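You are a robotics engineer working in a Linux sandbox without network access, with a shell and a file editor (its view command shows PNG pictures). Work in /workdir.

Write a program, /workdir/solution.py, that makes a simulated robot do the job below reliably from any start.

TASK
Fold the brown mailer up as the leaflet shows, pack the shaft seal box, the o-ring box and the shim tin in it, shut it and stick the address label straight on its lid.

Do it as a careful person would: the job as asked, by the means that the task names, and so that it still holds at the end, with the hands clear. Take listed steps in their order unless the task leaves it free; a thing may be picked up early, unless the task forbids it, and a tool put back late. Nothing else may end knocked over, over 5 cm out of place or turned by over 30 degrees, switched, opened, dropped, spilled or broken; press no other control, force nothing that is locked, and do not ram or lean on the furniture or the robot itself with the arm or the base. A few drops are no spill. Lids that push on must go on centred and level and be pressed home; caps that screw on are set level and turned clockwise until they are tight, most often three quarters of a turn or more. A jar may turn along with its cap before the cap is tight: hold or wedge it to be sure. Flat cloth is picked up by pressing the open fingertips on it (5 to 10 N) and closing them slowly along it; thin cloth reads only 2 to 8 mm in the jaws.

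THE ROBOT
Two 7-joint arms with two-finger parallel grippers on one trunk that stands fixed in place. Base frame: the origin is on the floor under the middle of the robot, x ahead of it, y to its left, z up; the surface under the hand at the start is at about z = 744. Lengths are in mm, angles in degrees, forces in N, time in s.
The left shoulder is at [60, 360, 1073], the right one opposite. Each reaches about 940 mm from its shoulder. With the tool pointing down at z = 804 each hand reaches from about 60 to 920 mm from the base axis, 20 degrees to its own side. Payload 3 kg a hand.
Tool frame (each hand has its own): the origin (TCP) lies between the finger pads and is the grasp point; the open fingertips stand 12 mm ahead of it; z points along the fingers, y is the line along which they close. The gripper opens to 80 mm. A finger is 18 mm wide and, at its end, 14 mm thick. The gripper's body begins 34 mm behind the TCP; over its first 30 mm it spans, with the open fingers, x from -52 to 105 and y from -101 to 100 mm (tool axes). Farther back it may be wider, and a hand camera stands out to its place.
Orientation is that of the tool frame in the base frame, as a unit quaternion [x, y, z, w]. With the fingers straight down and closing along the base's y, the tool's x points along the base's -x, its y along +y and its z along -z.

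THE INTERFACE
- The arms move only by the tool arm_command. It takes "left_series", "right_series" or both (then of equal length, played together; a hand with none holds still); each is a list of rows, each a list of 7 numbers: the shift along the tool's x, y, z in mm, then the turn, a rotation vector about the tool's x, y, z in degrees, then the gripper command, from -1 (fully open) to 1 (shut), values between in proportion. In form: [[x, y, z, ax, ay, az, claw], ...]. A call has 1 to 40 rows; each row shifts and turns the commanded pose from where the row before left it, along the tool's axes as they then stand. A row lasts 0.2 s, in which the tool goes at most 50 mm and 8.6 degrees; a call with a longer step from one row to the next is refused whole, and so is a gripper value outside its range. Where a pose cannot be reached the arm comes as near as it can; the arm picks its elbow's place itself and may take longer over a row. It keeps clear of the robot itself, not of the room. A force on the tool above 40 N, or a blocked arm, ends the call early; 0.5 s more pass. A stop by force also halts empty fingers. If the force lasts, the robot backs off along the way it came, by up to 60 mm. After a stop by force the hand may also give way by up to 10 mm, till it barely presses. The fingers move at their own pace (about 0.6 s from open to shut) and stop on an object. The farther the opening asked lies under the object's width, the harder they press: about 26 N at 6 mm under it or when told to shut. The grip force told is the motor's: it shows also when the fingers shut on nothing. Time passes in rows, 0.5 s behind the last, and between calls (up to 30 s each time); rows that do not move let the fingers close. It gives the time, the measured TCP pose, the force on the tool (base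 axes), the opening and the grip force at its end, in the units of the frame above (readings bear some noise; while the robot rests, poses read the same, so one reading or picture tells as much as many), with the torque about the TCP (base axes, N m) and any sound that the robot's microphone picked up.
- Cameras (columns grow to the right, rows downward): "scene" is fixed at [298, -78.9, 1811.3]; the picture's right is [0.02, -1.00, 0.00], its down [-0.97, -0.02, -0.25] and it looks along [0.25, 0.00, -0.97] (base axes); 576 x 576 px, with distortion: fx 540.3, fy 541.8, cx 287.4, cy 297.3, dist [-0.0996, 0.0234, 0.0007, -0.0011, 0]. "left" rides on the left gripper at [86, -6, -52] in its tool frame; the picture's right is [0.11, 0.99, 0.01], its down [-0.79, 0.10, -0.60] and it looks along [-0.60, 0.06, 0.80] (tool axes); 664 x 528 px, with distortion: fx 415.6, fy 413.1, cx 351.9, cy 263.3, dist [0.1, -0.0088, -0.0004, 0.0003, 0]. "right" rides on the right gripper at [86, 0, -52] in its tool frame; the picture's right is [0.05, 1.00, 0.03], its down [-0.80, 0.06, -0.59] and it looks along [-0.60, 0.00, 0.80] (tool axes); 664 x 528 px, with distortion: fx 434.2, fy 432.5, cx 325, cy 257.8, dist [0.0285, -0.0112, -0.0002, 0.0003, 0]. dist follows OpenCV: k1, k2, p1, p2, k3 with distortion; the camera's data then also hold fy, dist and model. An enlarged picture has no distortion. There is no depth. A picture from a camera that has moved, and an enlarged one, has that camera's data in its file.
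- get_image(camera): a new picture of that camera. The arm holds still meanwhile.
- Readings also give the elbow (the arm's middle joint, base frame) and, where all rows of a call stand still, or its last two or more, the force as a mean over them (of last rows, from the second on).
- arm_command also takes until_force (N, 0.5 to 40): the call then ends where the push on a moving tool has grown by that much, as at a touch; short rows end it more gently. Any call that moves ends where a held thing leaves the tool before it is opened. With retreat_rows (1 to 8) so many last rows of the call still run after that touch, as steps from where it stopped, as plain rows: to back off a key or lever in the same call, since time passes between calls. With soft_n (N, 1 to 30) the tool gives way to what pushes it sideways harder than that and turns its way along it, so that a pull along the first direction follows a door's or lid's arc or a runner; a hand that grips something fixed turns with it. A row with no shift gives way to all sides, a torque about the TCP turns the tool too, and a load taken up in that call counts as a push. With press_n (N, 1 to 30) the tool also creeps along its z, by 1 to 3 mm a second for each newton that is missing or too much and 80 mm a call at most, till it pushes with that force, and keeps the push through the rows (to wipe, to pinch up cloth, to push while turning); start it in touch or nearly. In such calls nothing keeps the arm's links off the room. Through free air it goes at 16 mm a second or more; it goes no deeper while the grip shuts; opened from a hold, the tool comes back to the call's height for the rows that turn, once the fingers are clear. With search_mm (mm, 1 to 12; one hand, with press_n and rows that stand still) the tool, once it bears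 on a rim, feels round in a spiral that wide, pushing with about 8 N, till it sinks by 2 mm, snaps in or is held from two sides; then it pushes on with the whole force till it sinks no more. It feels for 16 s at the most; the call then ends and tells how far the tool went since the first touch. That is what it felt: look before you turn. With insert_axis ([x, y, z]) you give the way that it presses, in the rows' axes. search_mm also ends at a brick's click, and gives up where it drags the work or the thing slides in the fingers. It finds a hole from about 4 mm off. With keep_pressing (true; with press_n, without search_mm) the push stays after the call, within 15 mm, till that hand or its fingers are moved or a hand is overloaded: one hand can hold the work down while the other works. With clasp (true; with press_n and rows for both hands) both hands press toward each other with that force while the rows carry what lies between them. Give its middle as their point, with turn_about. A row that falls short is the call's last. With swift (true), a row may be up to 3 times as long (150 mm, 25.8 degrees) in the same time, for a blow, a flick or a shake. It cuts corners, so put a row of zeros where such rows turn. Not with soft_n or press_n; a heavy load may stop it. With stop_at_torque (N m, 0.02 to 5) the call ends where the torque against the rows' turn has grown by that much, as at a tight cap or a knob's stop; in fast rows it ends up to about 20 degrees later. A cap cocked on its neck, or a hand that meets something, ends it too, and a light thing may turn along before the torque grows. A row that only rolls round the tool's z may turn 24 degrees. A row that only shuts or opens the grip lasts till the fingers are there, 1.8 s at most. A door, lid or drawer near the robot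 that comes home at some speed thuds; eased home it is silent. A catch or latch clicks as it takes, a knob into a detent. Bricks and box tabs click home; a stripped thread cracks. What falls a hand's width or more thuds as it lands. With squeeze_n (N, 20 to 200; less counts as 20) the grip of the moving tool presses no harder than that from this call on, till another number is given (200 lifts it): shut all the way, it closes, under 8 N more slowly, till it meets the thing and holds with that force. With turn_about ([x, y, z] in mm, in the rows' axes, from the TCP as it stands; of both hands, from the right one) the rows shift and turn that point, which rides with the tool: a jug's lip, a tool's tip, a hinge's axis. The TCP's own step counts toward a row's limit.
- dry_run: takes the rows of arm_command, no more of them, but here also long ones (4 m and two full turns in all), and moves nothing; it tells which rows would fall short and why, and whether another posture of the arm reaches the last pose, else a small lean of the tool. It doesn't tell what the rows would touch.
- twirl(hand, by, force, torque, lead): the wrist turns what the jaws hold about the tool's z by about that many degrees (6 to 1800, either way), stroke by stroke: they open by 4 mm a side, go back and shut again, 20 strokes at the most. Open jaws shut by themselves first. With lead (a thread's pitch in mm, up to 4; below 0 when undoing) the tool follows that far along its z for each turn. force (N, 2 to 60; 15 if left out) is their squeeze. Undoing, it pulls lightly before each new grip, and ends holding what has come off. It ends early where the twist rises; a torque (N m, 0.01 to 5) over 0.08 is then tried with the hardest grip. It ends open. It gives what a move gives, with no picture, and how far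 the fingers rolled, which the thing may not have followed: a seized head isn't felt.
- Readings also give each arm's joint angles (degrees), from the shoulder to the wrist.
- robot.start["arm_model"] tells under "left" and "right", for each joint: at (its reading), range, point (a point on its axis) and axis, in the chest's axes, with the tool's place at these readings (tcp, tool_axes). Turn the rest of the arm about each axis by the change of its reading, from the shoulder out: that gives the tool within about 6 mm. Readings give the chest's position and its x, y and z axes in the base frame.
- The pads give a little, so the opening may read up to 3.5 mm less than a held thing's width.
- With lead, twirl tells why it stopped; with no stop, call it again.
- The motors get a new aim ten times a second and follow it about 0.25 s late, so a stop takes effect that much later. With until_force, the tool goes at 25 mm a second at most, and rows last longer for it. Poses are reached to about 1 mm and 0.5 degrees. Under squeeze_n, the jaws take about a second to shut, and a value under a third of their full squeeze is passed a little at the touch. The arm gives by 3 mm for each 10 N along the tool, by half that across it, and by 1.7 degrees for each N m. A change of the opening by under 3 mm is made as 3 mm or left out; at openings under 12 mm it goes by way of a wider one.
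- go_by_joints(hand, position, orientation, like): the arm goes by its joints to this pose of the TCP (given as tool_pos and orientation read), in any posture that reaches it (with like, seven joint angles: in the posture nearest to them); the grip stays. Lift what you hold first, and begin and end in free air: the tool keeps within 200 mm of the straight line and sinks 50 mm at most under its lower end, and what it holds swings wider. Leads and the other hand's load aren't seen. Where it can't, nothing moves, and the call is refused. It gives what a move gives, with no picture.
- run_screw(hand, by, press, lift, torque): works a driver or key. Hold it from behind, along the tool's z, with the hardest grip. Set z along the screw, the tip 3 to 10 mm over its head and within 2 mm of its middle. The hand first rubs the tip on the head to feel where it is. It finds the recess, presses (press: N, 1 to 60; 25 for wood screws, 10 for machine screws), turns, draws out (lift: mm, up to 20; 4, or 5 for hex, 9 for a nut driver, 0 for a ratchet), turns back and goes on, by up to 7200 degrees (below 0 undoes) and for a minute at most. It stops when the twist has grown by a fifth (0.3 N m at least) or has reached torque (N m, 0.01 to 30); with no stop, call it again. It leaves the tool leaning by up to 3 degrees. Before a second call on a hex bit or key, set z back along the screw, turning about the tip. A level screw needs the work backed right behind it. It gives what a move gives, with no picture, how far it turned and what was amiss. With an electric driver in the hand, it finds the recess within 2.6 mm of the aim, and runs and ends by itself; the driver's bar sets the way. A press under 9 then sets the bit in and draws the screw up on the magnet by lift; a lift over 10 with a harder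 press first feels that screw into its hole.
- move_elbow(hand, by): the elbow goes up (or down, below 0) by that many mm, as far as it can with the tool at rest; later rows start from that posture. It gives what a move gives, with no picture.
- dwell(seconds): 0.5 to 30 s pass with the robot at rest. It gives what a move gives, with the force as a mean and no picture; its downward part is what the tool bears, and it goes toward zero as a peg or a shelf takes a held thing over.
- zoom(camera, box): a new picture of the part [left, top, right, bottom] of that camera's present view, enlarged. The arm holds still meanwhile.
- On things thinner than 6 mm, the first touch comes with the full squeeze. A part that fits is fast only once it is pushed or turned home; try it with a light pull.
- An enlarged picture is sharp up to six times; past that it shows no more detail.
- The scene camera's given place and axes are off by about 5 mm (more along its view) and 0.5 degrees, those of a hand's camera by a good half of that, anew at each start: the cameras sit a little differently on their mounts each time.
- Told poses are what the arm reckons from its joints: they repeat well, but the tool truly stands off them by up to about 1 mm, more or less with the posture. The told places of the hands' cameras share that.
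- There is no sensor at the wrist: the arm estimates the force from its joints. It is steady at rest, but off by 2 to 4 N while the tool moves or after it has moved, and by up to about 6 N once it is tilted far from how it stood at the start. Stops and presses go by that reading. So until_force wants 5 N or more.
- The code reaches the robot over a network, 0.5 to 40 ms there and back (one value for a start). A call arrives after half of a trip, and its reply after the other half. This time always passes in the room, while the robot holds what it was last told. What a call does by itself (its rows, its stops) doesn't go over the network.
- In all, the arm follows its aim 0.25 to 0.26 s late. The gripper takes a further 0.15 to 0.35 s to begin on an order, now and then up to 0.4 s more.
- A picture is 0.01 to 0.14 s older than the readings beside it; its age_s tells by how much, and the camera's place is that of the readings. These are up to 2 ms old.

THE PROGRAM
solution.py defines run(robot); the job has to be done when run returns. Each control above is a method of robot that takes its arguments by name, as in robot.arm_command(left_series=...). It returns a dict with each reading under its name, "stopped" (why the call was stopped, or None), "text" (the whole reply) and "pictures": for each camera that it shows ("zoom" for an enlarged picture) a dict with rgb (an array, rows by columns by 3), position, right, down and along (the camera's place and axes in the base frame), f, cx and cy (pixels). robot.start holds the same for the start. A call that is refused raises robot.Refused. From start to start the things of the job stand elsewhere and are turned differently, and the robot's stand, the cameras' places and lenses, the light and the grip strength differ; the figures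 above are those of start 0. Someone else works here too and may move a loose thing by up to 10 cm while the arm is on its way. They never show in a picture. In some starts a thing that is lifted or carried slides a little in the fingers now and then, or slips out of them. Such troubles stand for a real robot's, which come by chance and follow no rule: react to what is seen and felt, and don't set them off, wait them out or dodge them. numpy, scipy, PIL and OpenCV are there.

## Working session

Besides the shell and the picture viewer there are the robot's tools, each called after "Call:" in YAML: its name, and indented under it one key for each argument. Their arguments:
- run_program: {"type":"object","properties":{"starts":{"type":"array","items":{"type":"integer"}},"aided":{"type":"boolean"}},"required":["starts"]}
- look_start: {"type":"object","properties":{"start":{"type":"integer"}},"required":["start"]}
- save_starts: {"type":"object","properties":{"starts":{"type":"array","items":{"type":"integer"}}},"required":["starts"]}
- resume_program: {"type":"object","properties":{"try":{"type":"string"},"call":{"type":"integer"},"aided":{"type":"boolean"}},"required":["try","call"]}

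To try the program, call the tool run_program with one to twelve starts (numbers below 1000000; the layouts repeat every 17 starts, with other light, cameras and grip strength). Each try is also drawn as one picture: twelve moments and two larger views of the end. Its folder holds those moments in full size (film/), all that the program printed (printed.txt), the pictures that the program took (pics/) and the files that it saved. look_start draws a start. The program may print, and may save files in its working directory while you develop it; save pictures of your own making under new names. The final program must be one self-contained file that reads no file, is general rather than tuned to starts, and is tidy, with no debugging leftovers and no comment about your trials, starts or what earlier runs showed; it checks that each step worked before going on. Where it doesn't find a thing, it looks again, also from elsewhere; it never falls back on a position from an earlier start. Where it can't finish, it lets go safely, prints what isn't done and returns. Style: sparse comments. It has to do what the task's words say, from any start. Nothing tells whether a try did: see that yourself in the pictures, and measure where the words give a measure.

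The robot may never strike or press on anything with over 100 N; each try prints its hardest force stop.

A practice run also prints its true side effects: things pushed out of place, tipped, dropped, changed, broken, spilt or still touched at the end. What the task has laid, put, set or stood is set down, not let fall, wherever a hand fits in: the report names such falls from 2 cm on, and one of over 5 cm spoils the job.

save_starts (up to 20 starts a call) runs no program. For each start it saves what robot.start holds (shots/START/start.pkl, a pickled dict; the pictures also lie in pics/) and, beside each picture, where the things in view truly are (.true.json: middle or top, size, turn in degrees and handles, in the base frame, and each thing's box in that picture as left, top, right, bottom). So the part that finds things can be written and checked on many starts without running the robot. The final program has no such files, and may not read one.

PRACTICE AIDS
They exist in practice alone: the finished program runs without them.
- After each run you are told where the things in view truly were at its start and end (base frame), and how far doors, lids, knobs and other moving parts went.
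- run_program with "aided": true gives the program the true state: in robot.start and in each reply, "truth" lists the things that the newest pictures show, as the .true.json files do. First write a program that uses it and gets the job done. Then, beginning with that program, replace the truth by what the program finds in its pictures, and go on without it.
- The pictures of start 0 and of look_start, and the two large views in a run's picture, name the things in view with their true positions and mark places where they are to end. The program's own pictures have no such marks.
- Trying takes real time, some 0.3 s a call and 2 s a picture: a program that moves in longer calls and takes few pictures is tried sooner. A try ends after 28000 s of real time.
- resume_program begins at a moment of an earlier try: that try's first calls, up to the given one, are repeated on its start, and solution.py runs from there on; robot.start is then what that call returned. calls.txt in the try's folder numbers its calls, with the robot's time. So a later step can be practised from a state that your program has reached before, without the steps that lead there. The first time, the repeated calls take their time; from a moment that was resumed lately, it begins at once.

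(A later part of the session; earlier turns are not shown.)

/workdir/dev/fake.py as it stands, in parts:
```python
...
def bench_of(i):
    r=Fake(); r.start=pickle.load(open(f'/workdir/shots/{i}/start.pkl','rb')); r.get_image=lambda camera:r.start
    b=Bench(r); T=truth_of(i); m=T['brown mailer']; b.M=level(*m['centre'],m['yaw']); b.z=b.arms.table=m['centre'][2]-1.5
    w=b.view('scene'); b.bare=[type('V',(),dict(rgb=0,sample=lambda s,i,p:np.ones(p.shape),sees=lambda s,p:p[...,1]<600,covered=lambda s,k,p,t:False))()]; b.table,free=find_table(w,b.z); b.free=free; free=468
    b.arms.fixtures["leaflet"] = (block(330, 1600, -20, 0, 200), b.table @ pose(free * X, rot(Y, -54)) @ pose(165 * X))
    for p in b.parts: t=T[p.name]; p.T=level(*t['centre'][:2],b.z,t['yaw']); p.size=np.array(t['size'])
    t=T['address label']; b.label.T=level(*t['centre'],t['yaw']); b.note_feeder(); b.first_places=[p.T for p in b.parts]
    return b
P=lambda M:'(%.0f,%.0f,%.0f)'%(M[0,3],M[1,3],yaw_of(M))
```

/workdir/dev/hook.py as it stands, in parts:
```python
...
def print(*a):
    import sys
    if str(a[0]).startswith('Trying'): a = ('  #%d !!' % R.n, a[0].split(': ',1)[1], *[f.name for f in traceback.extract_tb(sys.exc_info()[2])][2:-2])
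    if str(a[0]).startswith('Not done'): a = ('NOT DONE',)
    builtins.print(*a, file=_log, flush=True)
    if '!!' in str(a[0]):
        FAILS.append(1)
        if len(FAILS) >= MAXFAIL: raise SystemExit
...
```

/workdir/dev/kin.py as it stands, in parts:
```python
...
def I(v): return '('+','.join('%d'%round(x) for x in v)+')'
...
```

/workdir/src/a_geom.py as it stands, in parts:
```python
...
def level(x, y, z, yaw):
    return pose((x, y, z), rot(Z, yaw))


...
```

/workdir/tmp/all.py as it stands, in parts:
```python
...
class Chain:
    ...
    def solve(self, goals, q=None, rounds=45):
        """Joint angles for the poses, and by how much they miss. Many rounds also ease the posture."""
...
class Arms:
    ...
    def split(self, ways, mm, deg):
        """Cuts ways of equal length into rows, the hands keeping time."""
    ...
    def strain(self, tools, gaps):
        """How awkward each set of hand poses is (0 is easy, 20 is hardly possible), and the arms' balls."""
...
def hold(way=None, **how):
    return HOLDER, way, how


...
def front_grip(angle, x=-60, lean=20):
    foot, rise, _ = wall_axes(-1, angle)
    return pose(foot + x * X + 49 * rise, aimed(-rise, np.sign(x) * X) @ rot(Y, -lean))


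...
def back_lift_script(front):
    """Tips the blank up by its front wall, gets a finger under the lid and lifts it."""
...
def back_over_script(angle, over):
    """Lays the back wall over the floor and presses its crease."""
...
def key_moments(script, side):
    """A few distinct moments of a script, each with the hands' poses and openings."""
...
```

```bash
cd /workdir && cat src/d_scripts.py
```

```text
# ---------------------------------------------------------------- manoeuvres
# A script lists the moves of two hands in the mailer's frame, with the worker on the right and the
# holder on the left. For the other side it is mirrored.

WORKER, HOLDER = range(2)
LOOK = (None, None, {})


def work(way=None, **how):
    return WORKER, way, how


def hold(way=None, **how):
    return HOLDER, way, how


def wall_axes(end, angle):
    """Of the front (-1) or back (1) wall: its foot, the way up it, and its inner normal."""
    c, s = cs(angle)
    return 59.0 * end * Y, np.array([0, end * c, s]), np.array([0, -end * s, c])


def lid_frame(lid, wall=88):
    return pose(59 * Y, rot(X, wall)) @ pose(63 * Y, rot(X, lid))


def tuck_frame(lid, tuck, wall=88):
    return lid_frame(lid, wall) @ pose(114.4 * Y, rot(X, tuck))


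def front_grip(angle, x=-60, lean=20):
    foot, rise, _ = wall_axes(-1, angle)
    return pose(foot + x * X + 49 * rise, aimed(-rise, np.sign(x) * X) @ rot(Y, -lean))


SIDE_GRIP = hand((-89.7, -33, 40), lean=(0, -20))
UPRIGHT_GRIP = hand((-89.7, -20, 40), (0, 1))


def press_down(T):
    return [hold([up(T, 60), up(T, 8)]), hold(up(T, -6), mm=3)]


def leave(grip):
    return [hold(grip), hold(gap=40, rest=3), hold(back(grip, 65), mm=20, free=True)]


def front_script(over):
    """Scoops the front wall up where it overhangs the table, pinches it and creases it."""
    def scoop(y, z, lean=26):
        return hand((55, y, z), (1, 0), (0, -lean), (0, 40, 12))

    def lift(angle):
        c, s = np.multiply(cs(angle), np.interp(angle, [20, 45], [56, 49]))
        return scoop(-59 - c, s, np.interp(angle, [40, 80], [26, 10]))

    def pinch(angle, gap=0):
        return front_grip(angle, 55, np.interp(angle, [68, 90], [10, 0])) @ pose(-max(0, gap / 2 - 1.5) * Y)

    press = hand((-15, 80, 1.5), (-1, 0), (-18, -0.5), (9, 54, 12))
    rest = 0.6 * over
    return [hold(up(press, 90), gap=80, far=True), work(scoop(-140, 80), gap=80, far=True), LOOK,
            *press_down(press),
            work([scoop(-138, 60), scoop(-138, -10), scoop(-121, -10)], mm=15),
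            work([scoop(-116, -9), lift(20)], mm=5), work(arc(lift, 20, 72)),
            *[work(pinch(68, gap), gap=gap) for gap in (80, 60, 40, 20)], work(pinch(68), gap=0, rest=4),
            hold([up(press, 110), hand((-230, 0, 150), (-1, 0))]),
            work(arc(pinch, 68, over), rest=32), work(arc(pinch, over, rest)), work(gap=44, rest=4),
            work(back(pinch(rest), 70), mm=15)]


def tipped(grip, foot, height):
    """The grip turned about the line x = foot until the mailer's right end is that high."""
    return hinge(foot * X, Y, -np.degrees(height / (226 - foot))) @ grip


def back_lift_script(front):
    """Tips the blank up by its front wall, gets a finger under the lid and lifts it."""
    def lift(angle, clear=0):
        c, s = cs(np.interp(angle, [30, 80], [58, 35]))
        R = aimed((-s, 0, -c), -Y) @ rot(Z, -np.interp(angle, [0, 20, 90, 100], [0, 25, 90, 100]))
        point = 59 * Y + rot(X, angle) @ [np.interp(angle, [20, 70], [68, 56]) + clear, 196, -1.5]
        return pose(point - R @ [0, -40, -2], R)

    press, grip = hand((-45, -18, 1.5), lean=(0, -12), at=(9, 0, 12)), front_grip(front)
    return [work(up(lift(13, 50), 110), gap=80, far=True), work(shift(lift(13, 50), y=25)),
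            hold(tipped(grip, -226, 130), deg=4), work([lift(13, 35), lift(13)], mm=20), hold(up(grip, 1), deg=3),
            hold(gap=50, rest=4), hold(back(grip, 60), mm=15, free=True),
            hold([up(hand((-80, -40, 0), (-1, -1)), 130), up(press, 120)], gap=80),
            hold(up(press, 25)), hold(up(press, -7), mm=4),
            work(arc(lift, 13, 104, 6), rest=10),
            work(arc(lift, 104, 40, 6) + [lift(40, 40), up(lift(40, 50), 70)]), hold(up(press, 110))]


def back_over_script(angle, over):
    """Lays the back wall over the floor and presses its crease."""
    def point(angle, reach, off=0):
        return 59 * Y + rot(X, angle) @ [45, reach, -off]

    def push(angle, reach=218):
        return hand(point(angle, reach), (1, 0), (10, np.interp(angle, [90, 148], [0, 32])), (0, -40, 12))

    def root(angle, reach=56, off=1.5, lean=25):
        return hand(point(angle, reach, off), (1, 0), (5, lean), (0, 14, 12))

    def ease(angle):
        return root(angle, 215, lean=np.interp(angle, [80, 125], [10, 32]))

    press, low = hand((-190, 0, 1.5), (-1, 0)), angle - 8
    return [hold(up(press, 100), gap=80, far=True), work(up(push(low + 2, 245), 70), gap=80, far=True), LOOK,
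            *press_down(press), work([push(low + 2, 245), push(low - 1, 232), push(low)]),
            work(arc(push, low, 148, 5)), work(root(143, 140, lean=32), mm=15), work(gap=0),
            work([root(133, 64, 3, 30), root(133)], mm=15), work(arc(root, 133, over, 2), rest=40),
            work(arc(root, over, 133, 5) + [root(133, 64, 3, 30), root(130, 140, lean=32), ease(125)], mm=15),
            work(arc(ease, 125, 80) + [up(ease(80), 50)]), hold(up(press, 100))]


def lid_forward_script(lid):
    """Pushes the lid forward, which stands the back wall upright again."""
    def push(angle):
        return hand(59 * Y + rot(X, angle) @ [45, 218, -1.5], (1, 0), (14, 0), (0, -20, 12))

    low = 68 + 0.7 * min(lid, 0)
    return [work(up(push(low), 60), gap=40, far=True), work(push(low)), work(arc(push, low, 98, 4), rest=16),
            work(arc(push, 98, 80, 4) + [shift(push(80), 30, 0, 60)])]


def lid_back_script(lid):
    def push(angle):
        return hand(apply(lid_frame(angle), (55, 145, 1.5)), lean=(5, 0), at=(-9, 0, 12))

    return [work(up(push(lid + 13), 55), gap=20, far=True), work(push(lid + 13)),
            work(arc(push, lid + 13, -35), rest=8), work(arc(push, -35, 5) + [hand((200, -20, 210))])]


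def ear_script(end, wall):
    foot, rise, inward = wall_axes(end, wall)

    def push(angle, off=0):
        c, s = cs(angle)
        if end < 0:
            R = hand((0, 0, 0), lean=(5, -np.interp(angle, [0, 90], [90 - wall, 0])))[:3, :3]
        else:
            camera = np.array(cs(-np.interp(angle, [0, 75, 150], [0, 90, 100])))
            lean = np.interp(angle, [0, 50, 100, 150], [25, 20, 24, 28]) * camera
            R = hand((0, 0, 0), camera, lean + [np.interp(angle, [0, 40, 90, 150], [0, 8, 10, 13]), 0])[:3, :3]
        behind = s * X - c * inward
        clear = 1.5 + off + np.abs(behind @ R) @ [9, 7, 0]
        return pose(foot + 89.7 * X + 40 * (c * X + s * inward) + (33 - 3 * end) * rise + clear * behind - R @ [0, 47, 12], R)

    return [work(shift(push(0, 32), 30, 0, 100), gap=80, far=True), work([shift(push(0, 32), 20), push(0, 28)]),
            work(arc(push, 0, 153, 10), mm=12, rest=12),
            work(arc(push, 150, 75, 12) + [shift(push(75), 20), shift(push(75), 50, 0, 80)])]


def side_script(front, foot):
    """Tips the mailer about x = foot, gets a finger under the side flap and raises it."""
    def scoop(x, z, lean=25):
        return hand((x, -10, z), lean=(lean, -np.interp(z, [10, 80], [0, 12])), at=(0, -40, 12))

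    def lift(angle):
        c, s = np.multiply(cs(angle), np.interp(angle, [8, 45, 90], [121, 114, 110]))
        return scoop(93 + c, s, np.interp(angle, [20, 90], [25, 15]))

    grip = front_grip(front)
    return [work(scoop(245, 110), gap=80, far=True), hold(tipped(grip, foot, 38)),
            work([scoop(245, 10), scoop(216, 10)], mm=25), hold(up(grip, -4), mm=6, rest=1),
            work(arc(lift, 5, 100), rest=16), work(arc(lift, 100, 40) + [up(lift(40), 70)])]


def roll_script(side):
    """Stands the side up and rolls its liner in over the ears."""
    def touch(point, normal, lean):
        R = hand((0, 0, 0), lean=(lean, -16))[:3, :3]
        return pose(point + normal * (1.5 + 7 * abs(normal @ R[:, 1])) - R @ [0, 37, 12], R)

    def stand(angle):
        c, s = cs(angle)
        return touch(np.array([93 + 112 * c, -10, 112 * s]), np.array([s, 0, -c]), 10)

    def roll(angle):
        (c, s), (ch, sh) = cs(angle), cs(angle / 2)
        reach = np.interp(angle, [0, 90, 180], [42, 44, 40])
        return touch(np.array([93 - 6.6 * sh - reach * s, -10, 63.2 + 6.6 * ch + reach * c]), np.array([c, 0, s]),
                     np.interp(angle, [30, 130], [10, 0]))

    low = side - 8
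    return [work(shift(stand(low), 15, 0, 70), gap=60, far=True), hold(up(front_grip(90), -4)),
            work([shift(stand(low), 15)] + arc(stand, low, 90), rest=1), work(arc(roll, 0, 150, 10), rest=1),
            work([astride(60, x=68), astride(60, x=78)], mm=5, deg=5),
            work(astride(44, x=78), gap=44), work(astride(28, x=78), gap=28)]


def astride(gap, z=23.5, x=84.9):
    return hand((x + gap / 2, -20, z), lean=(0, -4))


def reroll_script(side):
    """The same for a side that has been rolled before and has sprung open."""
    def stand(angle, lean=30, gap=80):
        c, s = cs(angle)
        return hand((93 + 50 * c + 3 * s, -20, 50 * s - 3 * c), lean=(lean, -4), at=(0, -gap / 2, 12))

    low = side - 8
    return [work(shift(stand(low), 10, 0, 90), gap=80, far=True), hold(up(front_grip(90), -4)),
            work([shift(stand(low), 10)] + arc(stand, low, 90), mm=20),
            *[work(stand(90, lean, gap), gap=gap) for lean, gap in ((24, 65), (18, 50), (10, 36))],
            work([stand(90, 0, 36), astride(36, x=60)], mm=8), work(astride(24, x=73), gap=24)]


def lock_script(gap):
    """Holds the liner upright in loose jaws and pushes its tabs into their slots."""
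    return [work(astride(10), gap=gap, rest=4), work(astride(10, 15), mm=2, rest=3), work(astride(10), gap=16, rest=2)]


def tuck_script(lid, tuck, over):
    """Pinches the tuck flap and creases it while the lid swings back."""
    def pinch(angle):
        bend = np.interp(angle, [-115, -70, max(lid, -69)], [over, 92, tuck])
        T = tuck_frame(angle, bend, np.interp(angle, [lid - 20, lid], [86, 88]))
        return pose(apply(T, (45, 44, 0)), aimed(-T[:3, 1], X))

    start = max(lid, -69)
    return [work(back(pinch(start), 50), gap=44, far=True), work(pinch(start), mm=20), work(gap=0, rest=3),
            work(arc(pinch, start, -115), rest=35), work(arc(pinch, -115, -65)), work(gap=50, rest=3),
            work(back(pinch(-65), 60), mm=20)]


def wing_script(lid, over):
    def push(angle):
        c, s = cs(angle)
        R = hand((0, 0, 0), lean=(np.interp(angle, [70, 160], [40, 15]), -14))[:3, :3]
        flank = np.interp(angle, [50, 80], [1, 0])
        reach = 41 + 12 * flank
        T = lid_frame(lid + np.interp(angle, [0, 20, 90, 160], [0, 5, 0, -8]))
        point = apply(T, (82.3 + reach * c + 1.5 * s, 62, reach * s - 1.5 * c))
        return pose(point + R @ (14 * flank * unit((0, -12, 42)) - [0, 14, 12]), R)

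    return [work(shift(push(0), 40, 0, 110), gap=0, far=True), work(shift(push(0), 18)), work(push(0), mm=8),
            work(arc(push, 0, over, 10), rest=34),
            work(arc(push, over, 80, 12) + [shift(push(80), 25), shift(push(80), 60, 0, 60)])]


def on_lid(lid, along, lean, gap=80, x=25, wall=91, off=0):
    return hand(apply(lid_frame(lid, wall), (x, along, -1.5 - off)), (1, 0), (0, lean), (0, -gap / 2, 12))


def shut_script(lid):
    """Swings the lid over with a finger on it and a finger on the tuck flap, which so clears the front wall."""
    def push(angle):
        return on_lid(angle, 106, np.interp(angle, [-70, -25, 10], [30, 10, -10]), x=40, wall=88,
                      off=np.interp(angle, [-70, 0], [4, 0]))

    def span(angle, tuck):
        across = apply(tuck_frame(angle, tuck, 91), (0, 31, -1.5)) - apply(lid_frame(angle, 91), (0, 80, -1.5))
        return np.degrees(np.arctan2(across[2], -across[1])), np.linalg.norm(across)

    def swing(start, end, tuck):
        return work(arc(lambda angle: on_lid(angle, 80, *span(angle, tuck)), start, end, 3),
                    gap=span(0, tuck)[1], mm=6, rest=1)

    lean, gap = np.add(span(68, 115), (10, 15))

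    def press(angle):
        return on_lid(angle, 80, np.interp(angle, [68, 74, 90], [lean, 0, 3]), gap)

    low = min(lid, 0) - 2
    return [work(shift(push(low), 0, 20, 110), gap=80, far=True), work(shift(push(low), 0, 20, -2)),
            work(push(low), mm=8), work(arc(push, low, 6, 5), rest=2),
            work([on_lid(0, 100, 10), on_lid(0, 80, span(0, 78)[0])]),
            *[swing(0, 0, tuck) for tuck in (78, 95, 112, 130)],
            hold(SIDE_GRIP), hold(gap=30, rest=2),
            hold([back(SIDE_GRIP, 45), hand((-220, -90, 130), lean=(0, -10))], free=True),
            swing(0, 50, 130), swing(50, 50, 115), swing(50, 68, 115), work(press(68), gap=gap, mm=4, rest=1),
            work(arc(press, 68, 93, 2), rest=30), work(up(press(93), 40), mm=8), work(up(press(93), 110))]


def label_hand(x, y, z, swivel=0):
    """Fingers leaning over from the front, the jaws closing across the label's faces."""
    T = hand((x, y, z), (1, 0), (0, -52))
    return T @ hinge(12 * Z, Y, -swivel)


def label_script(swivel):
    """Lands the label's far end on the lid, pins it there, lets go and presses it down along its length."""
    def lay(free):
        return label_hand(20, -33 + 0.29 * free, 64.5 + 0.71 * free, swivel)

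    pin = hand((16, 24, 63.5), (-1, 1), (-30, 25), (9, 0, 12))
    loose = lay(21) @ pose(-5 * Y)
    script = [work(up(lay(71), 60), gap=0, far=True), hold(back(pin, 150), gap=0, far=True), LOOK,
              work([up(lay(71), 60), up(lay(71), 6)], mm=20), work([lay(68), lay(21)], mm=4, rest=1),
              hold([back(pin, 150), up(pin, 12)], mm=25), hold(up(pin, -4), mm=4, rest=2),
              work(loose, gap=12, rest=4), work(shift(loose, 0, -30), mm=3),
              work([shift(loose, 0, -60), hand((170, -100, 170), (1, 0), (0, -20))])]
    for y in (10, -5, -20, -34):
        dab = hand((20, y, 63.5), (-1, 1), (-10, 10), (9, 0, 12))
        script += [hold([up(pin, 10), up(dab, 10)], mm=15), hold(up(dab, -4), mm=4, rest=2)]
        pin = dab
    return script + [hold(up(pin, 70))]


def mirrored(way, side):
    return np.diag([side, 1, 1, 1.0]) @ np.reshape(way, (-1, 4, 4)) @ np.diag([1, side, 1, 1.0])


def key_moments(script, side):
    """A few distinct moments of a script, each with the hands' poses and openings."""
    names = HANDS[::-side]
    poses, gaps, moments = {}, dict.fromkeys(HANDS, 0), []

    def alike(a, b):
        return a.keys() == b.keys() and all(
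            np.linalg.norm(np.concatenate(step(a[h], b[h])) * [1, 1, 1, 3, 3, 3]) < 60 for h in a)

    for role, way, how in script:
        if role is not None:
            gaps[names[role]] = how.get("gap", gaps[names[role]])
        if way is not None:
            way = mirrored(way, side)
            for poses[names[role]] in [way[-1], *way]:
                if not any(alike(poses, other) for other, _ in moments):
                    moments.append((dict(poses), dict(gaps)))
    return moments


def cage_tip(corner, camera, play):
    """A shut fingertip on the table in an inner corner of the flat blank."""
    x, y = corner
    normals, offsets = ([(x, 0), (0.34 * x, 0.94)], (77, 243.9)) if y == 2 else ([(x, 0), (0, y)], (143.7, 60.3))
    bulk = np.abs(normals @ hand(Z, camera)[:2, :2]) @ (9, 14)
    return hand(np.r_[np.linalg.solve(normals, bulk + offsets + play), -1.5], camera)


CAGES = [pair[::order] for x in (1, -1) for pair in (((x, -1), (-x, 1)), ((x, -1), (-x, 2))) for order in (1, -1)]
```

```bash
cd /workdir && cat dev/kall.sh dev/kin.py dev/fake.py dev/hook.py dev/build.py dev/last.sh dev/mv.sh; ls; ls tries 2>/dev/null | tail -5
```

```text
#!/bin/bash
cd /workdir; export OMP_NUM_THREADS=1
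python3 dev/kin.py "range(0,9)" $1 > tmp/k1.txt 2>&1 &
python3 dev/kin.py "range(9,17)" $1 > tmp/k2.txt 2>&1; wait; cat tmp/k1.txt tmp/k2.txt | cut -c1-330
exec(open('/workdir/dev/fake.py').read())
import traceback; V=os.environ.get('V'); exec(os.environ.get('PRE',''))
def I(v): return '('+','.join('%d'%round(x) for x in v)+')'
def raw(c,q,p):
    o=[]
    for T in p: (q,),(m,)=c.solve([T],q,3); o.append((q,m))
    return map(np.array,zip(*o))
def sim(i,last=99):
    b=bench_of(i); r=b.robot; A=b.arms; rd=dict(r.start); out=[]; st=dict(slack=99,room=99,rows=0,miss=0,m2=0); hold_w=[3]
    def put(h,q):
        T=A.chain[h].forward(q[None])[0][0]; rd[h+'_joint angles']=q; rd[h+'_tool_pos']=T[:3,3]; rd[h+'_orientation']=Rotation.from_matrix(T[:3,:3]).as_quat()
    def cmd(**k):
        rd.update(stopped=None,text='',heard='click')
        paths={}
        for h in HANDS:
            if h+'_series' in k:
                T=A.aim[h]; p=[]
                for row in k[h+'_series']: T=T@nudge(np.array(row[:6])); p.append(T)
                paths[h]=p
        pass
        for h,p in paths.items():
            q,m=raw(A.chain[h],A.joints(h),p); put(h,q[-1]); sl=A.chain[h].slack(q); j=sl.argmin(); L=inv(b.M)@p[j]
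            if sl[j]<st['slack']: st['slack']=sl[j]; st['sw']='%s%s%s z%s q%s M%s'%(h[0],'T'*('travel' in [f.name for f in traceback.extract_stack()]),I(L[:3,3]),I(10*L[:2,2]),I(q[j]),P(b.M))
            st['miss']=max(st['miss'],m.max())
            T2=A.chain[h].forward(q)[0]; m=np.array([np.linalg.norm(np.concatenate(step(a,c))*[1,1,1,5,5,5]) for a,c in zip(T2,p)])
            if m.max()>st['m2']:
                j=m.argmax(); st['m2']=m.max(); L=inv(b.M)@p[j]; fr=[f.name for f in traceback.extract_stack()]
                st['what']='%s%s %s cam%s z%s q%s'%(h[0],'T' if 'travel' in fr else '',I(L[:3,3]),I(10*L[:2,0]),I(10*L[:2,2]),I(q[j]))
            rd[h+'_grip_width']=max(A.gap[h],hold_w[0] if h=='left' else 3)
        st['rows']+=len(p)+2.5
        return dict(rd)
    def gbj(hand,position,orientation,like): put(hand,np.array(like)); out.append('J'); return dict(rd)
    def me(hand,by):
        c=A.chain[hand]; q=A.joints(hand); T,Pp,Ax=c.forward(q[None]); T=T[0]; goal=Pp[0,3,2]+by; st['el']=st.get('el',0)+1
        for k in range(60):
            Tq,Pp,Ax=c.forward(q[None]); n=np.linalg.svd(np.dstack([np.cross(Ax,Tq[:,None,:3,3]-Pp)/300,Ax])[0].T)[2][-1]
            qs=np.array([q,q+4*n,q-4*n]); j=np.abs(c.forward(qs)[1][:,3,2]-goal).argmin()
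            if j==0 or (qs[j]>c.high).any() or (qs[j]<c.low).any(): break
            q=c.solve([T],qs[j],3)[0][0]
        if V=='e': out.append('\n e%s %.0f %s->%s'%(hand[0],by,I(A.joints(hand)),I(q)))
        put(hand,q); return dict(rd)
    rng=np.random.default_rng(i+int(os.environ.get('SEED',0))*100)
    def look(): b.M=b.M@level(*rng.normal(0,1.5,2),0,rng.normal(0,.5)); b.folds['front']+=rng.normal(0,1)*(60<b.folds['front']<80)
    r.move_elbow=me
    r.arm_command=cmd; r.go_by_joints=gbj; b.look=look; b.view=lambda *a:None
    def find(t,views,around,span,behind=(),lift=.3):
        if lift>=1 and np.linalg.norm(around[:2]-b.M[:2,3])<40: t.T=pose(around,b.M[:3,:3])
        return True
    Thing.find=find
    og=b.grasp
    def grasp(p): o=og(p); hold_w[0]=o[2]; return o
    b.grasp=grasp; osd=b.release
    def sd(*a): osd(*a); hold_w[0]=3; out.append('a')
    omr=b.make_room
    def mr(balls,margin):
        omr(balls,margin); c=min([clearance(balls.reshape(1,-1,4),p.body())[0] for p in b.loose]+[99])
        if c<margin: out.append(' LEFT%.0f '%c)
    b.make_room=mr
    b.release=sd; orr=b.route
    def route(g): return orr(g)
    obp=b.best_place
    def bp(*a):
        o=obp(*a)
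        if o[1]>25 or V: out.append(' c%.0f%s'%(o[1],P(o[0])))
        return o
    b.best_place=bp; osw=A.sweep
    def sw(paths):
        balls,room=osw(paths); j=room.argmin()
        if room[j]<st['room']:
            st['room']=room[j]; who='arms'
            for h in paths:
                for k,f in A.fixtures.items():
                    if clearance(balls[h][j:j+1],[f])[0]<=room[j]+1e-6: who=k+str(int(np.argmin(f[0].distance(apply(inv(f[1]),balls[h][j,:,:3]))-balls[h][j,:,3])))
            st['who']=who+('T' if 'travel' in [f.name for f in traceback.extract_stack()] else '')+''.join(h[0]+I((inv(b.M)@(paths[h][j] if h in paths else A.aim[h]))[:3,3]) for h in HANDS)
        return balls,room
    A.sweep=sw
    b.route=route; b.overview(); b.stand_back()
    for k,(name,act,*d) in list(enumerate(plan(b)))[1:last+1]:
        st.update(slack=99,room=99,miss=0,m2=0); out.append(f'.{k}')
        try: act(b,*d)
        except Trouble as e:
            out.append('FAIL %s %s'%(e,[(f.name,f.lineno) for f in traceback.extract_tb(e.__traceback__)][1:-2])+st['who']); break
        if st['m2']>4: out.append('\n    miss%.0f %s'%(st['m2'],st['what']))
        elif st['slack']<3: out.append('\n    sl %s'%st['sw'])
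        if st['room']<5: out.append(' r%.0f %s '%(st['room'],st['who']))
    print(i,'t%.0f e%d'%(st['rows']/5,st.get('el',0)),''.join(out),flush=True)
if __name__=='__main__':
    for i in eval(sys.argv[1]): sim(i,int(sys.argv[2]) if len(sys.argv)>2 else 99)
exec(open('/workdir/dev/vt.py').read())
import json,os
class Fake:
    class Refused(Exception): pass
def truth_of(i):
    T={}
    for j in (i,i+17,i+34):
        for f in glob.glob(f'/workdir/shots/{j}/pics/*.true.json'): T.update({t['name']:t for t in json.load(open(f))['things']})
    return T
def bench_of(i):
    r=Fake(); r.start=pickle.load(open(f'/workdir/shots/{i}/start.pkl','rb')); r.get_image=lambda camera:r.start
    b=Bench(r); T=truth_of(i); m=T['brown mailer']; b.M=level(*m['centre'],m['yaw']); b.z=b.arms.table=m['centre'][2]-1.5
    w=b.view('scene'); b.bare=[type('V',(),dict(rgb=0,sample=lambda s,i,p:np.ones(p.shape),sees=lambda s,p:p[...,1]<600,covered=lambda s,k,p,t:False))()]; b.table,free=find_table(w,b.z); b.free=free; free=468
    b.arms.fixtures["leaflet"] = (block(330, 1600, -20, 0, 200), b.table @ pose(free * X, rot(Y, -54)) @ pose(165 * X))
    for p in b.parts: t=T[p.name]; p.T=level(*t['centre'][:2],b.z,t['yaw']); p.size=np.array(t['size'])
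    t=T['address label']; b.label.T=level(*t['centre'],t['yaw']); b.note_feeder(); b.first_places=[p.T for p in b.parts]
    return b
P=lambda M:'(%.0f,%.0f,%.0f)'%(M[0,3],M[1,3],yaw_of(M))


# ======== development hook ========
import builtins, pickle, base64, traceback, time as _time
np.set_printoptions(precision=1, suppress=True, linewidth=250)
_log = open('log.txt', 'w'); _moves = open('moves.txt', 'w')
def print(*a):
    import sys
    if str(a[0]).startswith('Trying'): a = ('  #%d !!' % R.n, a[0].split(': ',1)[1], *[f.name for f in traceback.extract_tb(sys.exc_info()[2])][2:-2])
    if str(a[0]).startswith('Not done'): a = ('NOT DONE',)
    builtins.print(*a, file=_log, flush=True)
    if '!!' in str(a[0]):
        FAILS.append(1)
        if len(FAILS) >= MAXFAIL: raise SystemExit
FAILS = []; MAXFAIL = 4
TN = {'front':'front wall','back':'back wall','lid':'lid','tuck':'tuck flap'}; SN = {'front':'F','back':'B','lid':'L','tuck':'T'}
for _s,_n in ((1,'right'),(-1,'left')):
    for a,b,c in (('front ear','front ear','fe'),('back ear','back ear','be'),('wing','lid wing','w'),('side','outer wall','s'),('rim','wall top','r'),('liner','inner wall','i')):
        TN[a,_s] = _n+' '+b; SN[a,_s] = c+_n[0].upper()
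class Proxy:
    def __init__(s, robot):
        s.r = robot; s.start = dict(robot.start); s.Refused = robot.Refused; s.n = 0; s.truth = {}; s.t = 0; s.eat(robot.start)
    def eat(s, r):
        t = r.get('truth') or []
        for x in (t['things'] if isinstance(t, dict) else t): s.truth[x['name']] = {**x, 'n': s.n}
        s.t = r.get('time', s.t)
    def __getattr__(s, name):
        def call(**k):
            r = getattr(s.r, name)(**k); s.n += 1; s.eat(r)
            if r.get('heard') and 'click' not in r['heard']: print('  #%d heard' % s.n, r['heard'])
            if r.get('stopped'): print('  #%d STOP' % s.n, r['stopped'].replace('stopped in ','').replace('the force on the tool passed its limit at ','').split('(the readings')[0].split(';')[0][:100])
            if 'out of reach' in r['text']: print('  #%d SHORT' % s.n, [(h, I(r[h+'_joint angles']), r['text'].split(h+' hand out of reach')[1].split('\n')[0].split('(',1)[-1][-90:]) for h in HANDS if h+' hand out of reach' in r['text']])
            if 'left_tool_pos' in r:
                Mi = np.eye(4) if B.M is None else inv(B.M); o = ''
                for h in HANDS:
                    T = pose(r[h+'_tool_pos'], Rotation.from_quat(r[h+'_orientation']).as_matrix())
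                    o += ' %s%s f%s g%.0f j%.0f' % (h[0].upper() if h+'_series' in k or k.get('hand')==h else h[0], I(apply(Mi@T, 12*Z)), I(Mi[:3,:3]@r[h+'_ft_force']), r[h+'_grip_width'], B.arms.chain[h].slack(np.array(r[h+'_joint angles'])))
                m = s.truth.get('brown mailer'); f = s.folds(s.n)
                if m and m['n']==s.n: o += ' M%s/%.0f t%s' % (I(apply(Mi, m['centre'])), wrap(m['yaw']+yaw_of(Mi)), m['tilt'])
                last = getattr(s, 'last', None) if 'last' in s.__dict__ else {}
                o += ' ' + ' '.join('%s%.0f' % (SN[k], v) for k, v in f.items() if abs(v-last.get(k,0)) > 1.5)
                s.last = {**last, **{k:v for k,v in f.items() if abs(v-last.get(k,0)) > 1.5}}
                builtins.print('#%d %s%s' % (s.n, '' if name=='arm_command' else name, o), file=_moves, flush=True)
            return r
        return call
    def folds(s, since):
        return {k: s.truth['brown mailer '+v]['now'] for k, v in TN.items() if s.truth.get('brown mailer '+v, {'n':-9})['n'] >= since}
def I(v): return '(' + ','.join('%.0f' % x for x in v) + ')'
def say(w, *keys):
    A = B.arms; Mi = inv(B.M); f = R.folds(R.n)
    print(w, *['%s%s f%s g%.1f' % (h[0], apply(Mi@A.at(h), 12*Z), I(Mi[:3,:3]@A.reading[h+'_ft_force']), A.width(h)) for h in HANDS if h in keys], *['%s%.1f' % (SN[k], v) for k, v in f.items() if SN[k] in keys], A.reading.get('heard') or '')
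def PM(M): return I([*M[:2,3], yaw_of(M)])
LOOKS = []; VIEWS = []
def wrap_method(cls, name):
    def deco(f):
        old = getattr(cls, name); setattr(cls, name, lambda self, *a, **k: f(old, self, *a, **k))
    return deco
@wrap_method(Bench, 'view')
def _(old, b, *a, **k):
    v = old(b, *a, **k); v.n = R.n; VIEWS.append(dict(n=R.n, camera=v.camera, mount=b.mounts[v.camera], white=b.white[v.camera], balls=v.balls, truth={k:t for k,t in R.truth.items() if not k.startswith('brown mailer ')})); return v
@wrap_method(Bench, 'fit_mailer')
def _(old, b, *a, **k):
    r = old(b, *a, **k); b.shares.append(r[0]); return r
@wrap_method(Bench, 'look')
def _(old, b):
    n0, v0, M0, f0, doubtful = R.n, len(VIEWS), b.M, dict(b.folds), dict(b.doubtful); b.shares = []
    try: old(b)
    finally:
        tf = R.folds(n0); m = R.truth.get('brown mailer'); o = ''
        LOOKS.append(dict(n=n0, views=VIEWS[v0:], M=M0, folds=f0, doubtful=doubtful, z=b.z, true=tf, m=m, behind=[*b.part_bodies(), *b.arms.fixtures.values()][:0], result=(b.M, dict(b.folds))))
        if m and m['n'] >= n0:
            e = np.r_[apply(inv(b.M), m['centre'])[:2], wrap(m['yaw']-yaw_of(b.M))]
            if np.abs(e).max() > 1.5 or m['tilt']: o += ' ERR%s t%s' % (e, m['tilt'])
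        mv = np.concatenate(step(M0, b.M))[[0,1,5]]
        if np.abs(mv).max() > 2: o += ' moved' + I(mv)
        for k, v in b.folds.items():
            bad = k in tf and abs(tf[k]-v) > (12 if k[0] in ('rim','liner') else 4)
            if k in (doubtful or {}) or bad: o += ' %s%.0f' % (SN[k], v) + ('/%.0f' % tf[k] if k in tf else '') + '!'*bool(bad)
        if o or min(b.shares or [0]) < 0.8: print('  #%d look %s%s' % (n0, ','.join('%.2f' % x for x in b.shares), o))
@wrap_method(Thing, 'find')
def _(old, t, views, *a, **k):
    ok = old(t, views, *a, **k); tr = R.truth.get(t.name); o = ''
    if ok and tr:
        e = np.r_[apply(t.T, t.size[2]/2*Z) - tr['centre'], wrap(yaw_of(t.T)-tr['yaw'], t.period or 1e-3)]; es = t.size - tr['size']
        if np.abs(e).max() > 3 or np.abs(es[not t.period:]).max() > 3: o = 'err %s size %s' % (I(e), I(es))
    if o or not ok: print('  #%d find %s %s %s' % (R.n, t.name, ok, o))
    return ok
@wrap_method(Bench, 'route')
def _(old, b, goal):
    if PM(goal) != getattr(b, 'last_goal', ''): print('  #%d route %s -> %s' % (R.n, PM(b.M), PM(goal)))
    b.last_goal = PM(goal); return old(b, goal)
@wrap_method(Bench, 'free_spot')
def _(old, b, part, *a):
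    T = old(b, part, *a); print('  #%d aside %s %s -> %s' % (R.n, part.name, PM(part.T), PM(T))); return T
IK = []; STEP = [0]
@wrap_method(Arms, 'play')
def _(old, a, paths, options):
    q0 = {h: a.joints(h) for h in paths}
    try: return old(a, paths, options)
    finally:
        if B.table is not None: IK.append({**dump(B), 'step': STEP[0], 'folds': dict(B.folds)})
def dump(b):
    S = {k: getattr(b, k, None) for k in ('mounts','white','z','M','table','folds','first_places')}
    S['things'] = [(t.T, t.size) for t in b.parts+[b.label]]; S['loose'] = [p in b.loose for p in b.parts]
    S['arms'] = dict(aim=dict(b.arms.aim), gap=dict(b.arms.gap), table=b.arms.table)
    S['fix'] = {k: (v[0].corners, v[1]) for k, v in b.arms.fixtures.items()}
    S['start'] = {k: R.start[k] for k in ('arm_model','chest position','chest axes')}; S['n'] = R.n
    S['reading'] = {k: v for k, v in b.arms.reading.items() if k not in ('pictures','truth')}
    return S
_persist = persist
def persist(bench, name, *a):
    if name == 'let go': return _persist(bench, name, *a)
    i = [s[0] for s in _plan(bench)].index(name)
    print('[%d] #%d t%.0f' % (i, R.n, R.t), PM(bench.table)+' z%.1f' % bench.z if i==1 else '')
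    pickle.dump({**dump(bench), 'step': i}, open('state_%d.pkl' % i, 'wb'))
    STEP[0] = i
    if i > LAST: raise SystemExit
    return _persist(bench, name, *a)
_plan, _run, _Bench = plan, run, Bench
def run(robot):
    global R, B, plan, Bench
    R = Proxy(robot); first = 0
    if STATE:
        S = pickle.loads(base64.b64decode(STATE)); R.n = S['n']; first = S['step']
        R.start = {**S['reading'], **R.start, **S['start']}; R.start['pictures'] = R.get_image(camera='scene')['pictures']
    B = _Bench(R); Bench = lambda robot: B; Bench.survey = _Bench.survey
    if STATE:
        for k in ('mounts','white','z','M','table','folds','first_places'): setattr(B, k, S[k])
        for t, (T, size) in zip(B.parts+[B.label], S['things']): t.T, t.size = T, size
        B.loose = [p for p, l in zip(B.parts, S['loose']) if l]; B.arms.__dict__.update(S['arms'])
        B.arms.fixtures = {k: (Slab(c[:, :2], c[:,2].min(), c[:,2].max(), 50), T) for k, (c, T) in S['fix'].items()}
        B.bare = [B.view('scene')]
    plan = lambda b: _plan(b)[first:]
    t0 = _time.time()
    try: _run(R)
    except SystemExit: pass
    except BaseException: print(traceback.format_exc()[-900:])
    print('end #%d t%.0f cpu %.0f real %.0f' % (R.n, R.t, _time.process_time(), _time.time()-t0))
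    pickle.dump(dict(looks=LOOKS, views=VIEWS, ik=IK), open('looks.pkl', 'wb'))
import sys,glob,base64,pickle
# build.py final | LAST [try step]
src=''.join(open(f).read() for f in sorted(glob.glob('/workdir/src/*.py')))
if sys.argv[1]!='final':
    st=None
    if len(sys.argv)>2:
        if sys.argv[3][0]=='@': raw=pickle.dumps([s for s in pickle.load(open(f'/workdir/runs/{sys.argv[2]}/looks.pkl','rb'))['ik'] if s['n']==int(sys.argv[3][1:])][0])
        else: raw=open(glob.glob(f'/workdir/runs/{sys.argv[2]}/state_{sys.argv[3]}.pkl')[0],'rb').read()
        st=base64.b64encode(raw); print('resume at call',pickle.loads(raw)['n'])
    src+=f'\nLAST={sys.argv[1]}\nSTATE={st!r}\n'+open('/workdir/dev/hook.py').read()
if len(sys.argv)>4: src+=open(sys.argv[4]).read()
compile(src,'solution.py','exec'); open('/workdir/solution.py','w').write(src)
#!/bin/bash
cd /workdir; n=$(ls runs | tail -1 | cut -c1-3); for d in runs/${n}_*; do echo $d; cat $d/log.txt; done
#!/bin/bash
awk -v a=$2 -v b=$3 '{n=substr($1,2)+0; if(n>=a&&n<=b)print}' /workdir/runs/$1/moves.txt | sed 's/-0\b/0/g' | cut -c1-200
__pycache__
dev
pics
runs
shots
solution.py
src
start0
tmp
```

```bash
cd /workdir && cat tmp/k1.txt tmp/k2.txt | cut -c1-330; cat dev/vt.py; cat runs/079_start14/log.txt | head -70
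```

```text
0 t643 e31 JJ.1.2a.3.4a.5.6.7.8a.9a.10a.11.12
1 t719 e34 J.1aaa.2 c38(440,130,-90)aa LEFT12 .3a
    sl lT(-153,-55,253) z(3,0) q(-119,67,123,173,-53,51,-6) M(470,131,-60).4.5.6.7.8a.9a.10a.11.12
    sl rT(287,-113,221) z(0,0) q(-126,70,124,173,-54,74,21) M(500,-78,-105)
2 t668 e37 J.1.2 c35(500,100,-90)a.3a.4a.5.6.7.8a.9a.10a.11.12
    miss14 rT (234,261,186) cam(2,9) z(-9,-1) q(-53,75,67,119,-109,1,-42)
3 t719 e44 JJ.1 c32(357,-7,-86)aa
    sl rT(221,-18,207) z(-2,0) q(-99,71,118,174,-58,65,-19) M(359,19,-106) r0 feeder17l(-165,84,14)r(165,-84,14) .2 c97(410,70,-90) c32(440,250,-90) c32(440,250,-90)a.3J
    sl l(-84,-90,110) z(3,3) q(-88,17,62,157,-135,-15,16) M(445,253,-90).4.5.6.7.8a.9a.10a.11.12
4 t204 e26 JJ.1
    sl lT(-208,-12,244) z(3,1) q(-105,71,119,173,-61,57,-10) M(368,-8,-80).2 c82(410,100,-90) c42(410,100,-75) c42(410,100,-75)aaa
    miss4 rT (148,-77,220) cam(9,-1) z(-3,2) q(-103,62,112,174,-66,41,-23).3FAIL a pose is out of reach [('fold_side', 1581), ('take', 1450), ('play', 1439), ('travel', 1272), ('go', 413)]stand23Tl(-292,58,322)r(266,-93,322)
5 t661 e29 JJ.1aaa.2 c34(470,10,-90).3
    miss4 lT (-113,-86,139) cam(-9,1) z(3,3) q(-131,61,86,174,-83,36,-55).4.5.6.7.8a.9a.10a.11.12
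6 t644 e31 JJ.1aJ
    sl rT(55,-109,108) z(0,4) q(-59,-10,103,156,-71,9,24) M(455,-6,-89).2 c34(470,130,-90)a.3
    sl lT(-153,-58,253) z(3,0) q(-106,69,125,173,-56,53,10) M(443,72,-60).4.5.6.7.8a.9a.10a.11.12
7 t191 e9 JJ.1aa.2 c65(470,160,-90).3FAIL a pose is out of reach [('fold_side', 1581), ('take', 1450), ('play', 1439), ('travel', 1272), ('go', 413)]stand23Tl(-285,-27,322)r(293,-6,322)
8 t656 e38 J.1 c54(413,98,-73)aa.2 c42(470,130,-90) c27(440,220,-90) c27(440,220,-90).3
    sl lT(-84,-84,112) z(3,2) q(-113,32,84,173,-69,9,-55) M(445,222,-92) r-6 feeder6l(-61,-61,45)r(198,-104,42) .4.5.6.7.8a.9a.10a.11.12
9 t671 e30 J.1aaa.2 c28(440,130,-90)a.3.4.5.6.7.8a.9a.10a.11.12
10 t658 e26 JJ.1.2aa.3.4a.5.6.7.8a.9a.10a.11.12
11 t679 e25 JJ.1.2 c33(560,10,-90)aa LEFT12 .3a.4a LEFT12 .5.6.7.8a.9a.10a.11.12
12 t662 e28 JJ.1J
    sl rT(55,-109,108) z(0,4) q(-72,-8,131,153,-49,27,39) M(417,-27,-114).2 c28(470,130,-90)aaa
    sl rT(186,10,217) z(-4,1) q(-107,59,111,172,-70,41,-5) M(420,-25,-114).3.4.5.6.7.8a.9a.10a.11.12
13 t665 e24 JJ.1aa r1 label13l(-160,81,22)r(165,-84,22) .2a.3.4.5.6.7.8a.9a.10a.11.12
14 t659 e30 JJ.1a.2a.3.4a.5.6.7.8a.9a.10a.11.12
15 t644 e31 J.1.2 c57(470,130,-90).3a.4a.5.6.7.8a.9a.10a.11.12
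16 t642 e25 JJ.1a.2 c130(500,250,-105).3.4.5.6.7.8a.9a.10a.11.12
import sys,pickle,glob,time
src=''.join(open(f).read() for f in sorted(glob.glob('/workdir/src/*.py')))
exec(compile(src,'/workdir/tmp/all.py','exec')); open('/workdir/tmp/all.py','w').write(src)
np.set_printoptions(precision=1,suppress=True,linewidth=220)
def overlay(v,body,col=(0,0,255),im=None,vis=True):
    if im is None: im=np.clip(v.rgb*130,0,255).astype(np.uint8)[...,::-1].copy()
    i,p,o=v.contour(body)
    if vis and len(p): p=p[~v.covered(body,p+0.5*o)]
    for u in v.project(p): cv2.circle(im,(int(u[0]*16),int(u[1]*16)),14,col,-1,cv2.LINE_AA,4)
    return im
def sheet(ims,cols,w,f='/workdir/tmp/a.png'):
    ims=[cv2.resize(i,(w,int(i.shape[0]*w/i.shape[1])),interpolation=cv2.INTER_AREA) for i in ims]; h=max(i.shape[0] for i in ims)
    ims=[np.vstack([i,np.zeros((h-i.shape[0],w,3),np.uint8)]) for i in ims]
    while len(ims)%cols: ims.append(0*ims[0])
    cv2.imwrite(f,np.vstack([np.hstack(ims[r:r+cols]) for r in range(0,len(ims),cols)]))
import json
def run_views(run):
    d=pickle.load(open(f'/workdir/runs/{run}/looks.pkl','rb'))
    fs=sorted((f for f in glob.glob(f'/workdir/runs/{run}/pics/*.png') if '/000_' not in f), key=lambda f:int(f.split('/')[-1].split('_')[0]))
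    fs=fs[len(fs)-len(d['views']):]
    class L(dict):
        def __missing__(s,n):
            for v,f in zip(d['views'],fs):
                if v['n']==n:
                    p=json.load(open(f[:-3]+'json')); p['rgb']=cv2.imread(f)[...,::-1]
                    w=View(v['camera'],p,v['mount'],v['balls']); w.rgb/=v['white']; w.file=f; w.n=n; w.truth=v.get('truth'); return w
    return L(),d
def state(run,i): return pickle.load(open(f'/workdir/runs/{run}/state_{i}.pkl','rb'))
[0] #0 t0 
[1] #32 t56 (373,-73,-11) z745.0
  #32 route (509,-57,-81) -> (484,-46,-91)
  #39 aside o-ring box (797,109,170) -> (780,500,170)
  #55 look 0.93 moved(0,7,1)
  #85 look 0.97 F75
[2] #88 t145 
  #88 route (491,-47,-90) -> (500,40,-90)
  #115 look 0.95 B47
  #121 look 0.87 ERR[-1.9 -0.1  0.2] t0
  #138 look 0.93 F75 B89 L5
[3] #141 t238 
  #141 route (497,40,-90) -> (530,160,-75)
  #170 look 0.98 B88/88 L5/4 T10 feR84/86 beR84
  #181 look 0.98 sR48
  #210 look 0.97 sR89/90
[4] #213 t370 
  #213 route (531,159,-75) -> (500,70,-90)
  #221 aside shim tin (635,228,0) -> (580,560,0)
  #228 look 0.96 moved(22,1,-1)
  #256 look 0.93 B89/90 L-12/-13 T6 feL84/85 beL84
  #266 look 0.89 sL48
  #272 STOP row 4 (left hand): 40 N 
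  #290 look 0.97 sL92/90
[5] #293 t519 
  #293 route (500,71,-90) -> (500,71,-90)
  #317 look 0.99 L-68 T80
[6] #320 t558 
  #320 route (501,71,-90) -> (501,71,-90)
  #344 look 1.00 L-72 wL90/91
[7] #347 t600 
  #347 route (501,70,-90) -> (620,70,-90)
  #357 look 0.90 ERR[ 0.6 -1.   0.4] t3
  #373 look 0.97 L-72 wR91/91 rR91/79!
[8] #376 t647 
  #385 look 1.00 ERR[-0.3 -1.8  0.4] t0 rR91/79!
[9] #394 t671 
  #403 look 0.96 rR91/79!
  #412 find shaft seal box False 
  #412 !! the shaft seal box is not seen in the mailer
  #414 look 0.97 rR91/79!
  #420 find shaft seal box False 
  #425 find shaft seal box True err (-1,-3,-3,-1) size (2,-0,-1)
  #427 find shaft seal box True err (4,-1,-3,-1) size (2,1,-1)
  #433 look 0.95 rR91/79!
[10] #442 t736 
  #451 look 1.00 rR91/79!
[11] #460 t762 
  #460 route (622,69,-91) -> (560,10,-105)
  #462 look 1.00 rR91/79!
  #495 look 1.00 L90/91 rR91/79!
[12] #498 t822 
  #513 look 0.97 rR91/79!
  #534 look 0.99 rR91/79!
end #542 t885 cpu 35 real 1484
```

```bash
cd /workdir && export OMP_NUM_THREADS=1 && cat > tmp/m.py <<'EOF'
exec(open('/workdir/dev/kin.py').read().split("if __name__")[0])
b=bench_of(7)
del b.arms.fixtures['feeder'], b.arms.fixtures['label'], b.arms.fixtures['leaflet']
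plan_=back_lift_script(75)+back_over_script(42,156)
mom=key_moments([hold(front_grip(75),gap=0)]+plan_,1)
places=np.array([level(x,y,b.z+1.5,-90) for x in (410,470,530) for y in (10,100,190)])
print([P(p) for p in places])
for poses,gaps in mom:
    c=b.arms.strain({h:places@T for h,T in poses.items()},gaps)[0]
    if c.max()>5:
        print(c.round(), *[h[0]+I(T[:3,3])+I(10*T[:2,2])+I(b.arms.chain[h].solve([places[4]@T])[0][0]) for h,T in poses.items()])
EOF
python3 tmp/m.py
```

```text
['(410,10,-90)', '(410,100,-90)', '(410,190,-90)', '(470,10,-90)', '(470,100,-90)', '(470,190,-90)', '(530,10,-90)', '(530,100,-90)', '(530,190,-90)']
[0. 2. 9. 0. 0. 0. 0. 0. 0.] l(-60,-72,47)(3,2)(-63,57,62,152,-121,28,10)
[ 0.  2. 10.  0.  0.  0.  0.  0.  1.] l(-60,-72,47)(3,2)(-63,57,62,152,-121,28,10) r(96,239,184)(-8,0)(-33,79,73,95,-24,31,4)
[ 1.  4. 13.  1.  2.  5.  3.  5. 25.] l(-60,-72,47)(3,2)(-63,57,62,152,-121,28,10) r(96,264,74)(-8,0)(-24,83,63,83,-9,30,-13)
[  2.  12.  29.   1.   3. 115.   3.   5. 181.] l(-80,-72,92)(6,2)(-82,69,63,156,-117,21,-9) r(96,264,74)(-8,0)(-24,83,63,83,-9,30,-13)
[ 1.  3. 13.  1.  3.  5.  2.  5. 22.] l(-45,-12,135)(0,2)(-58,33,81,147,-72,38,81) r(46,239,74)(-8,0)(-20,84,63,85,-11,25,-9)
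[ 1.  5. 16.  1.  3.  5.  2.  5. 22.] l(-80,-40,142)(0,0)(-70,45,89,149,-63,52,24) r(46,239,74)(-8,0)(-20,84,63,85,-11,25,-9)
[ 8.  6.  5.  1.  3.  5.  2.  5. 22.] l(-45,-12,40)(0,2)(-37,40,55,141,-91,33,95) r(46,239,74)(-8,0)(-20,84,63,85,-11,25,-9)
[16.  5.  0.  1.  0.  0.  0.  0.  0.] l(-45,-12,8)(0,2)(-35,46,52,139,-98,36,98) r(61,-26,185)(-6,0)(-41,56,76,135,-65,23,-21)
[16.  7.  3.  1.  1.  2.  1.  1.  3.] l(-45,-12,8)(0,2)(-35,46,52,139,-98,36,98) r(46,207,124)(-8,0)(-27,81,68,97,-23,22,-16)
[16.  5.  0.  1.  0.  0.  0.  0.  0.] l(-45,-12,8)(0,2)(-35,46,52,139,-98,36,98) r(44,163,161)(-8,0)(-31,77,71,105,-44,25,-8)
[16.  5.  0.  1.  0.  0.  0.  0.  0.] l(-45,-12,8)(0,2)(-35,46,52,139,-98,36,98) r(44,109,185)(-7,0)(-33,68,72,114,-51,26,-10)
[16.  5.  0.  1.  0.  0.  0.  0.  0.] l(-45,-12,8)(0,2)(-35,46,52,139,-98,36,98) r(50,51,195)(-6,0)(-36,60,75,123,-56,29,-15)
[16.  5.  0.  1.  0.  0.  0.  0.  0.] l(-45,-12,8)(0,2)(-35,46,52,139,-98,36,98) r(94,183,217)(-8,0)(-40,77,78,107,-39,31,-6)
[0. 0. 7. 0. 0. 0. 0. 0. 0.] l(-45,-12,125)(0,2)(-55,31,77,146,-73,36,81) r(94,183,217)(-8,0)(-40,77,78,107,-39,31,-6)
[  0.   1.   2.   0.   0.   0.   0.   0. 128.] l(-190,0,114)(0,0)(-80,43,81,148,-66,48,-36) r(47,217,226)(-2,0)(-8,59,63,75,-46,68,-37)
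[  0.   0.   0.   0.   0.   0.   0.   0. 128.] l(-190,0,22)(0,0)(-60,44,57,143,-78,36,-28) r(47,217,226)(-2,0)(-8,59,63,75,-46,68,-37)
[  0.   0.   0.   0.   0.   0.   0.   0. 121.] l(-190,0,8)(0,0)(-58,46,54,142,-80,36,-26) r(47,200,134)(-2,0)(-9,64,59,82,-51,58,-34)
```

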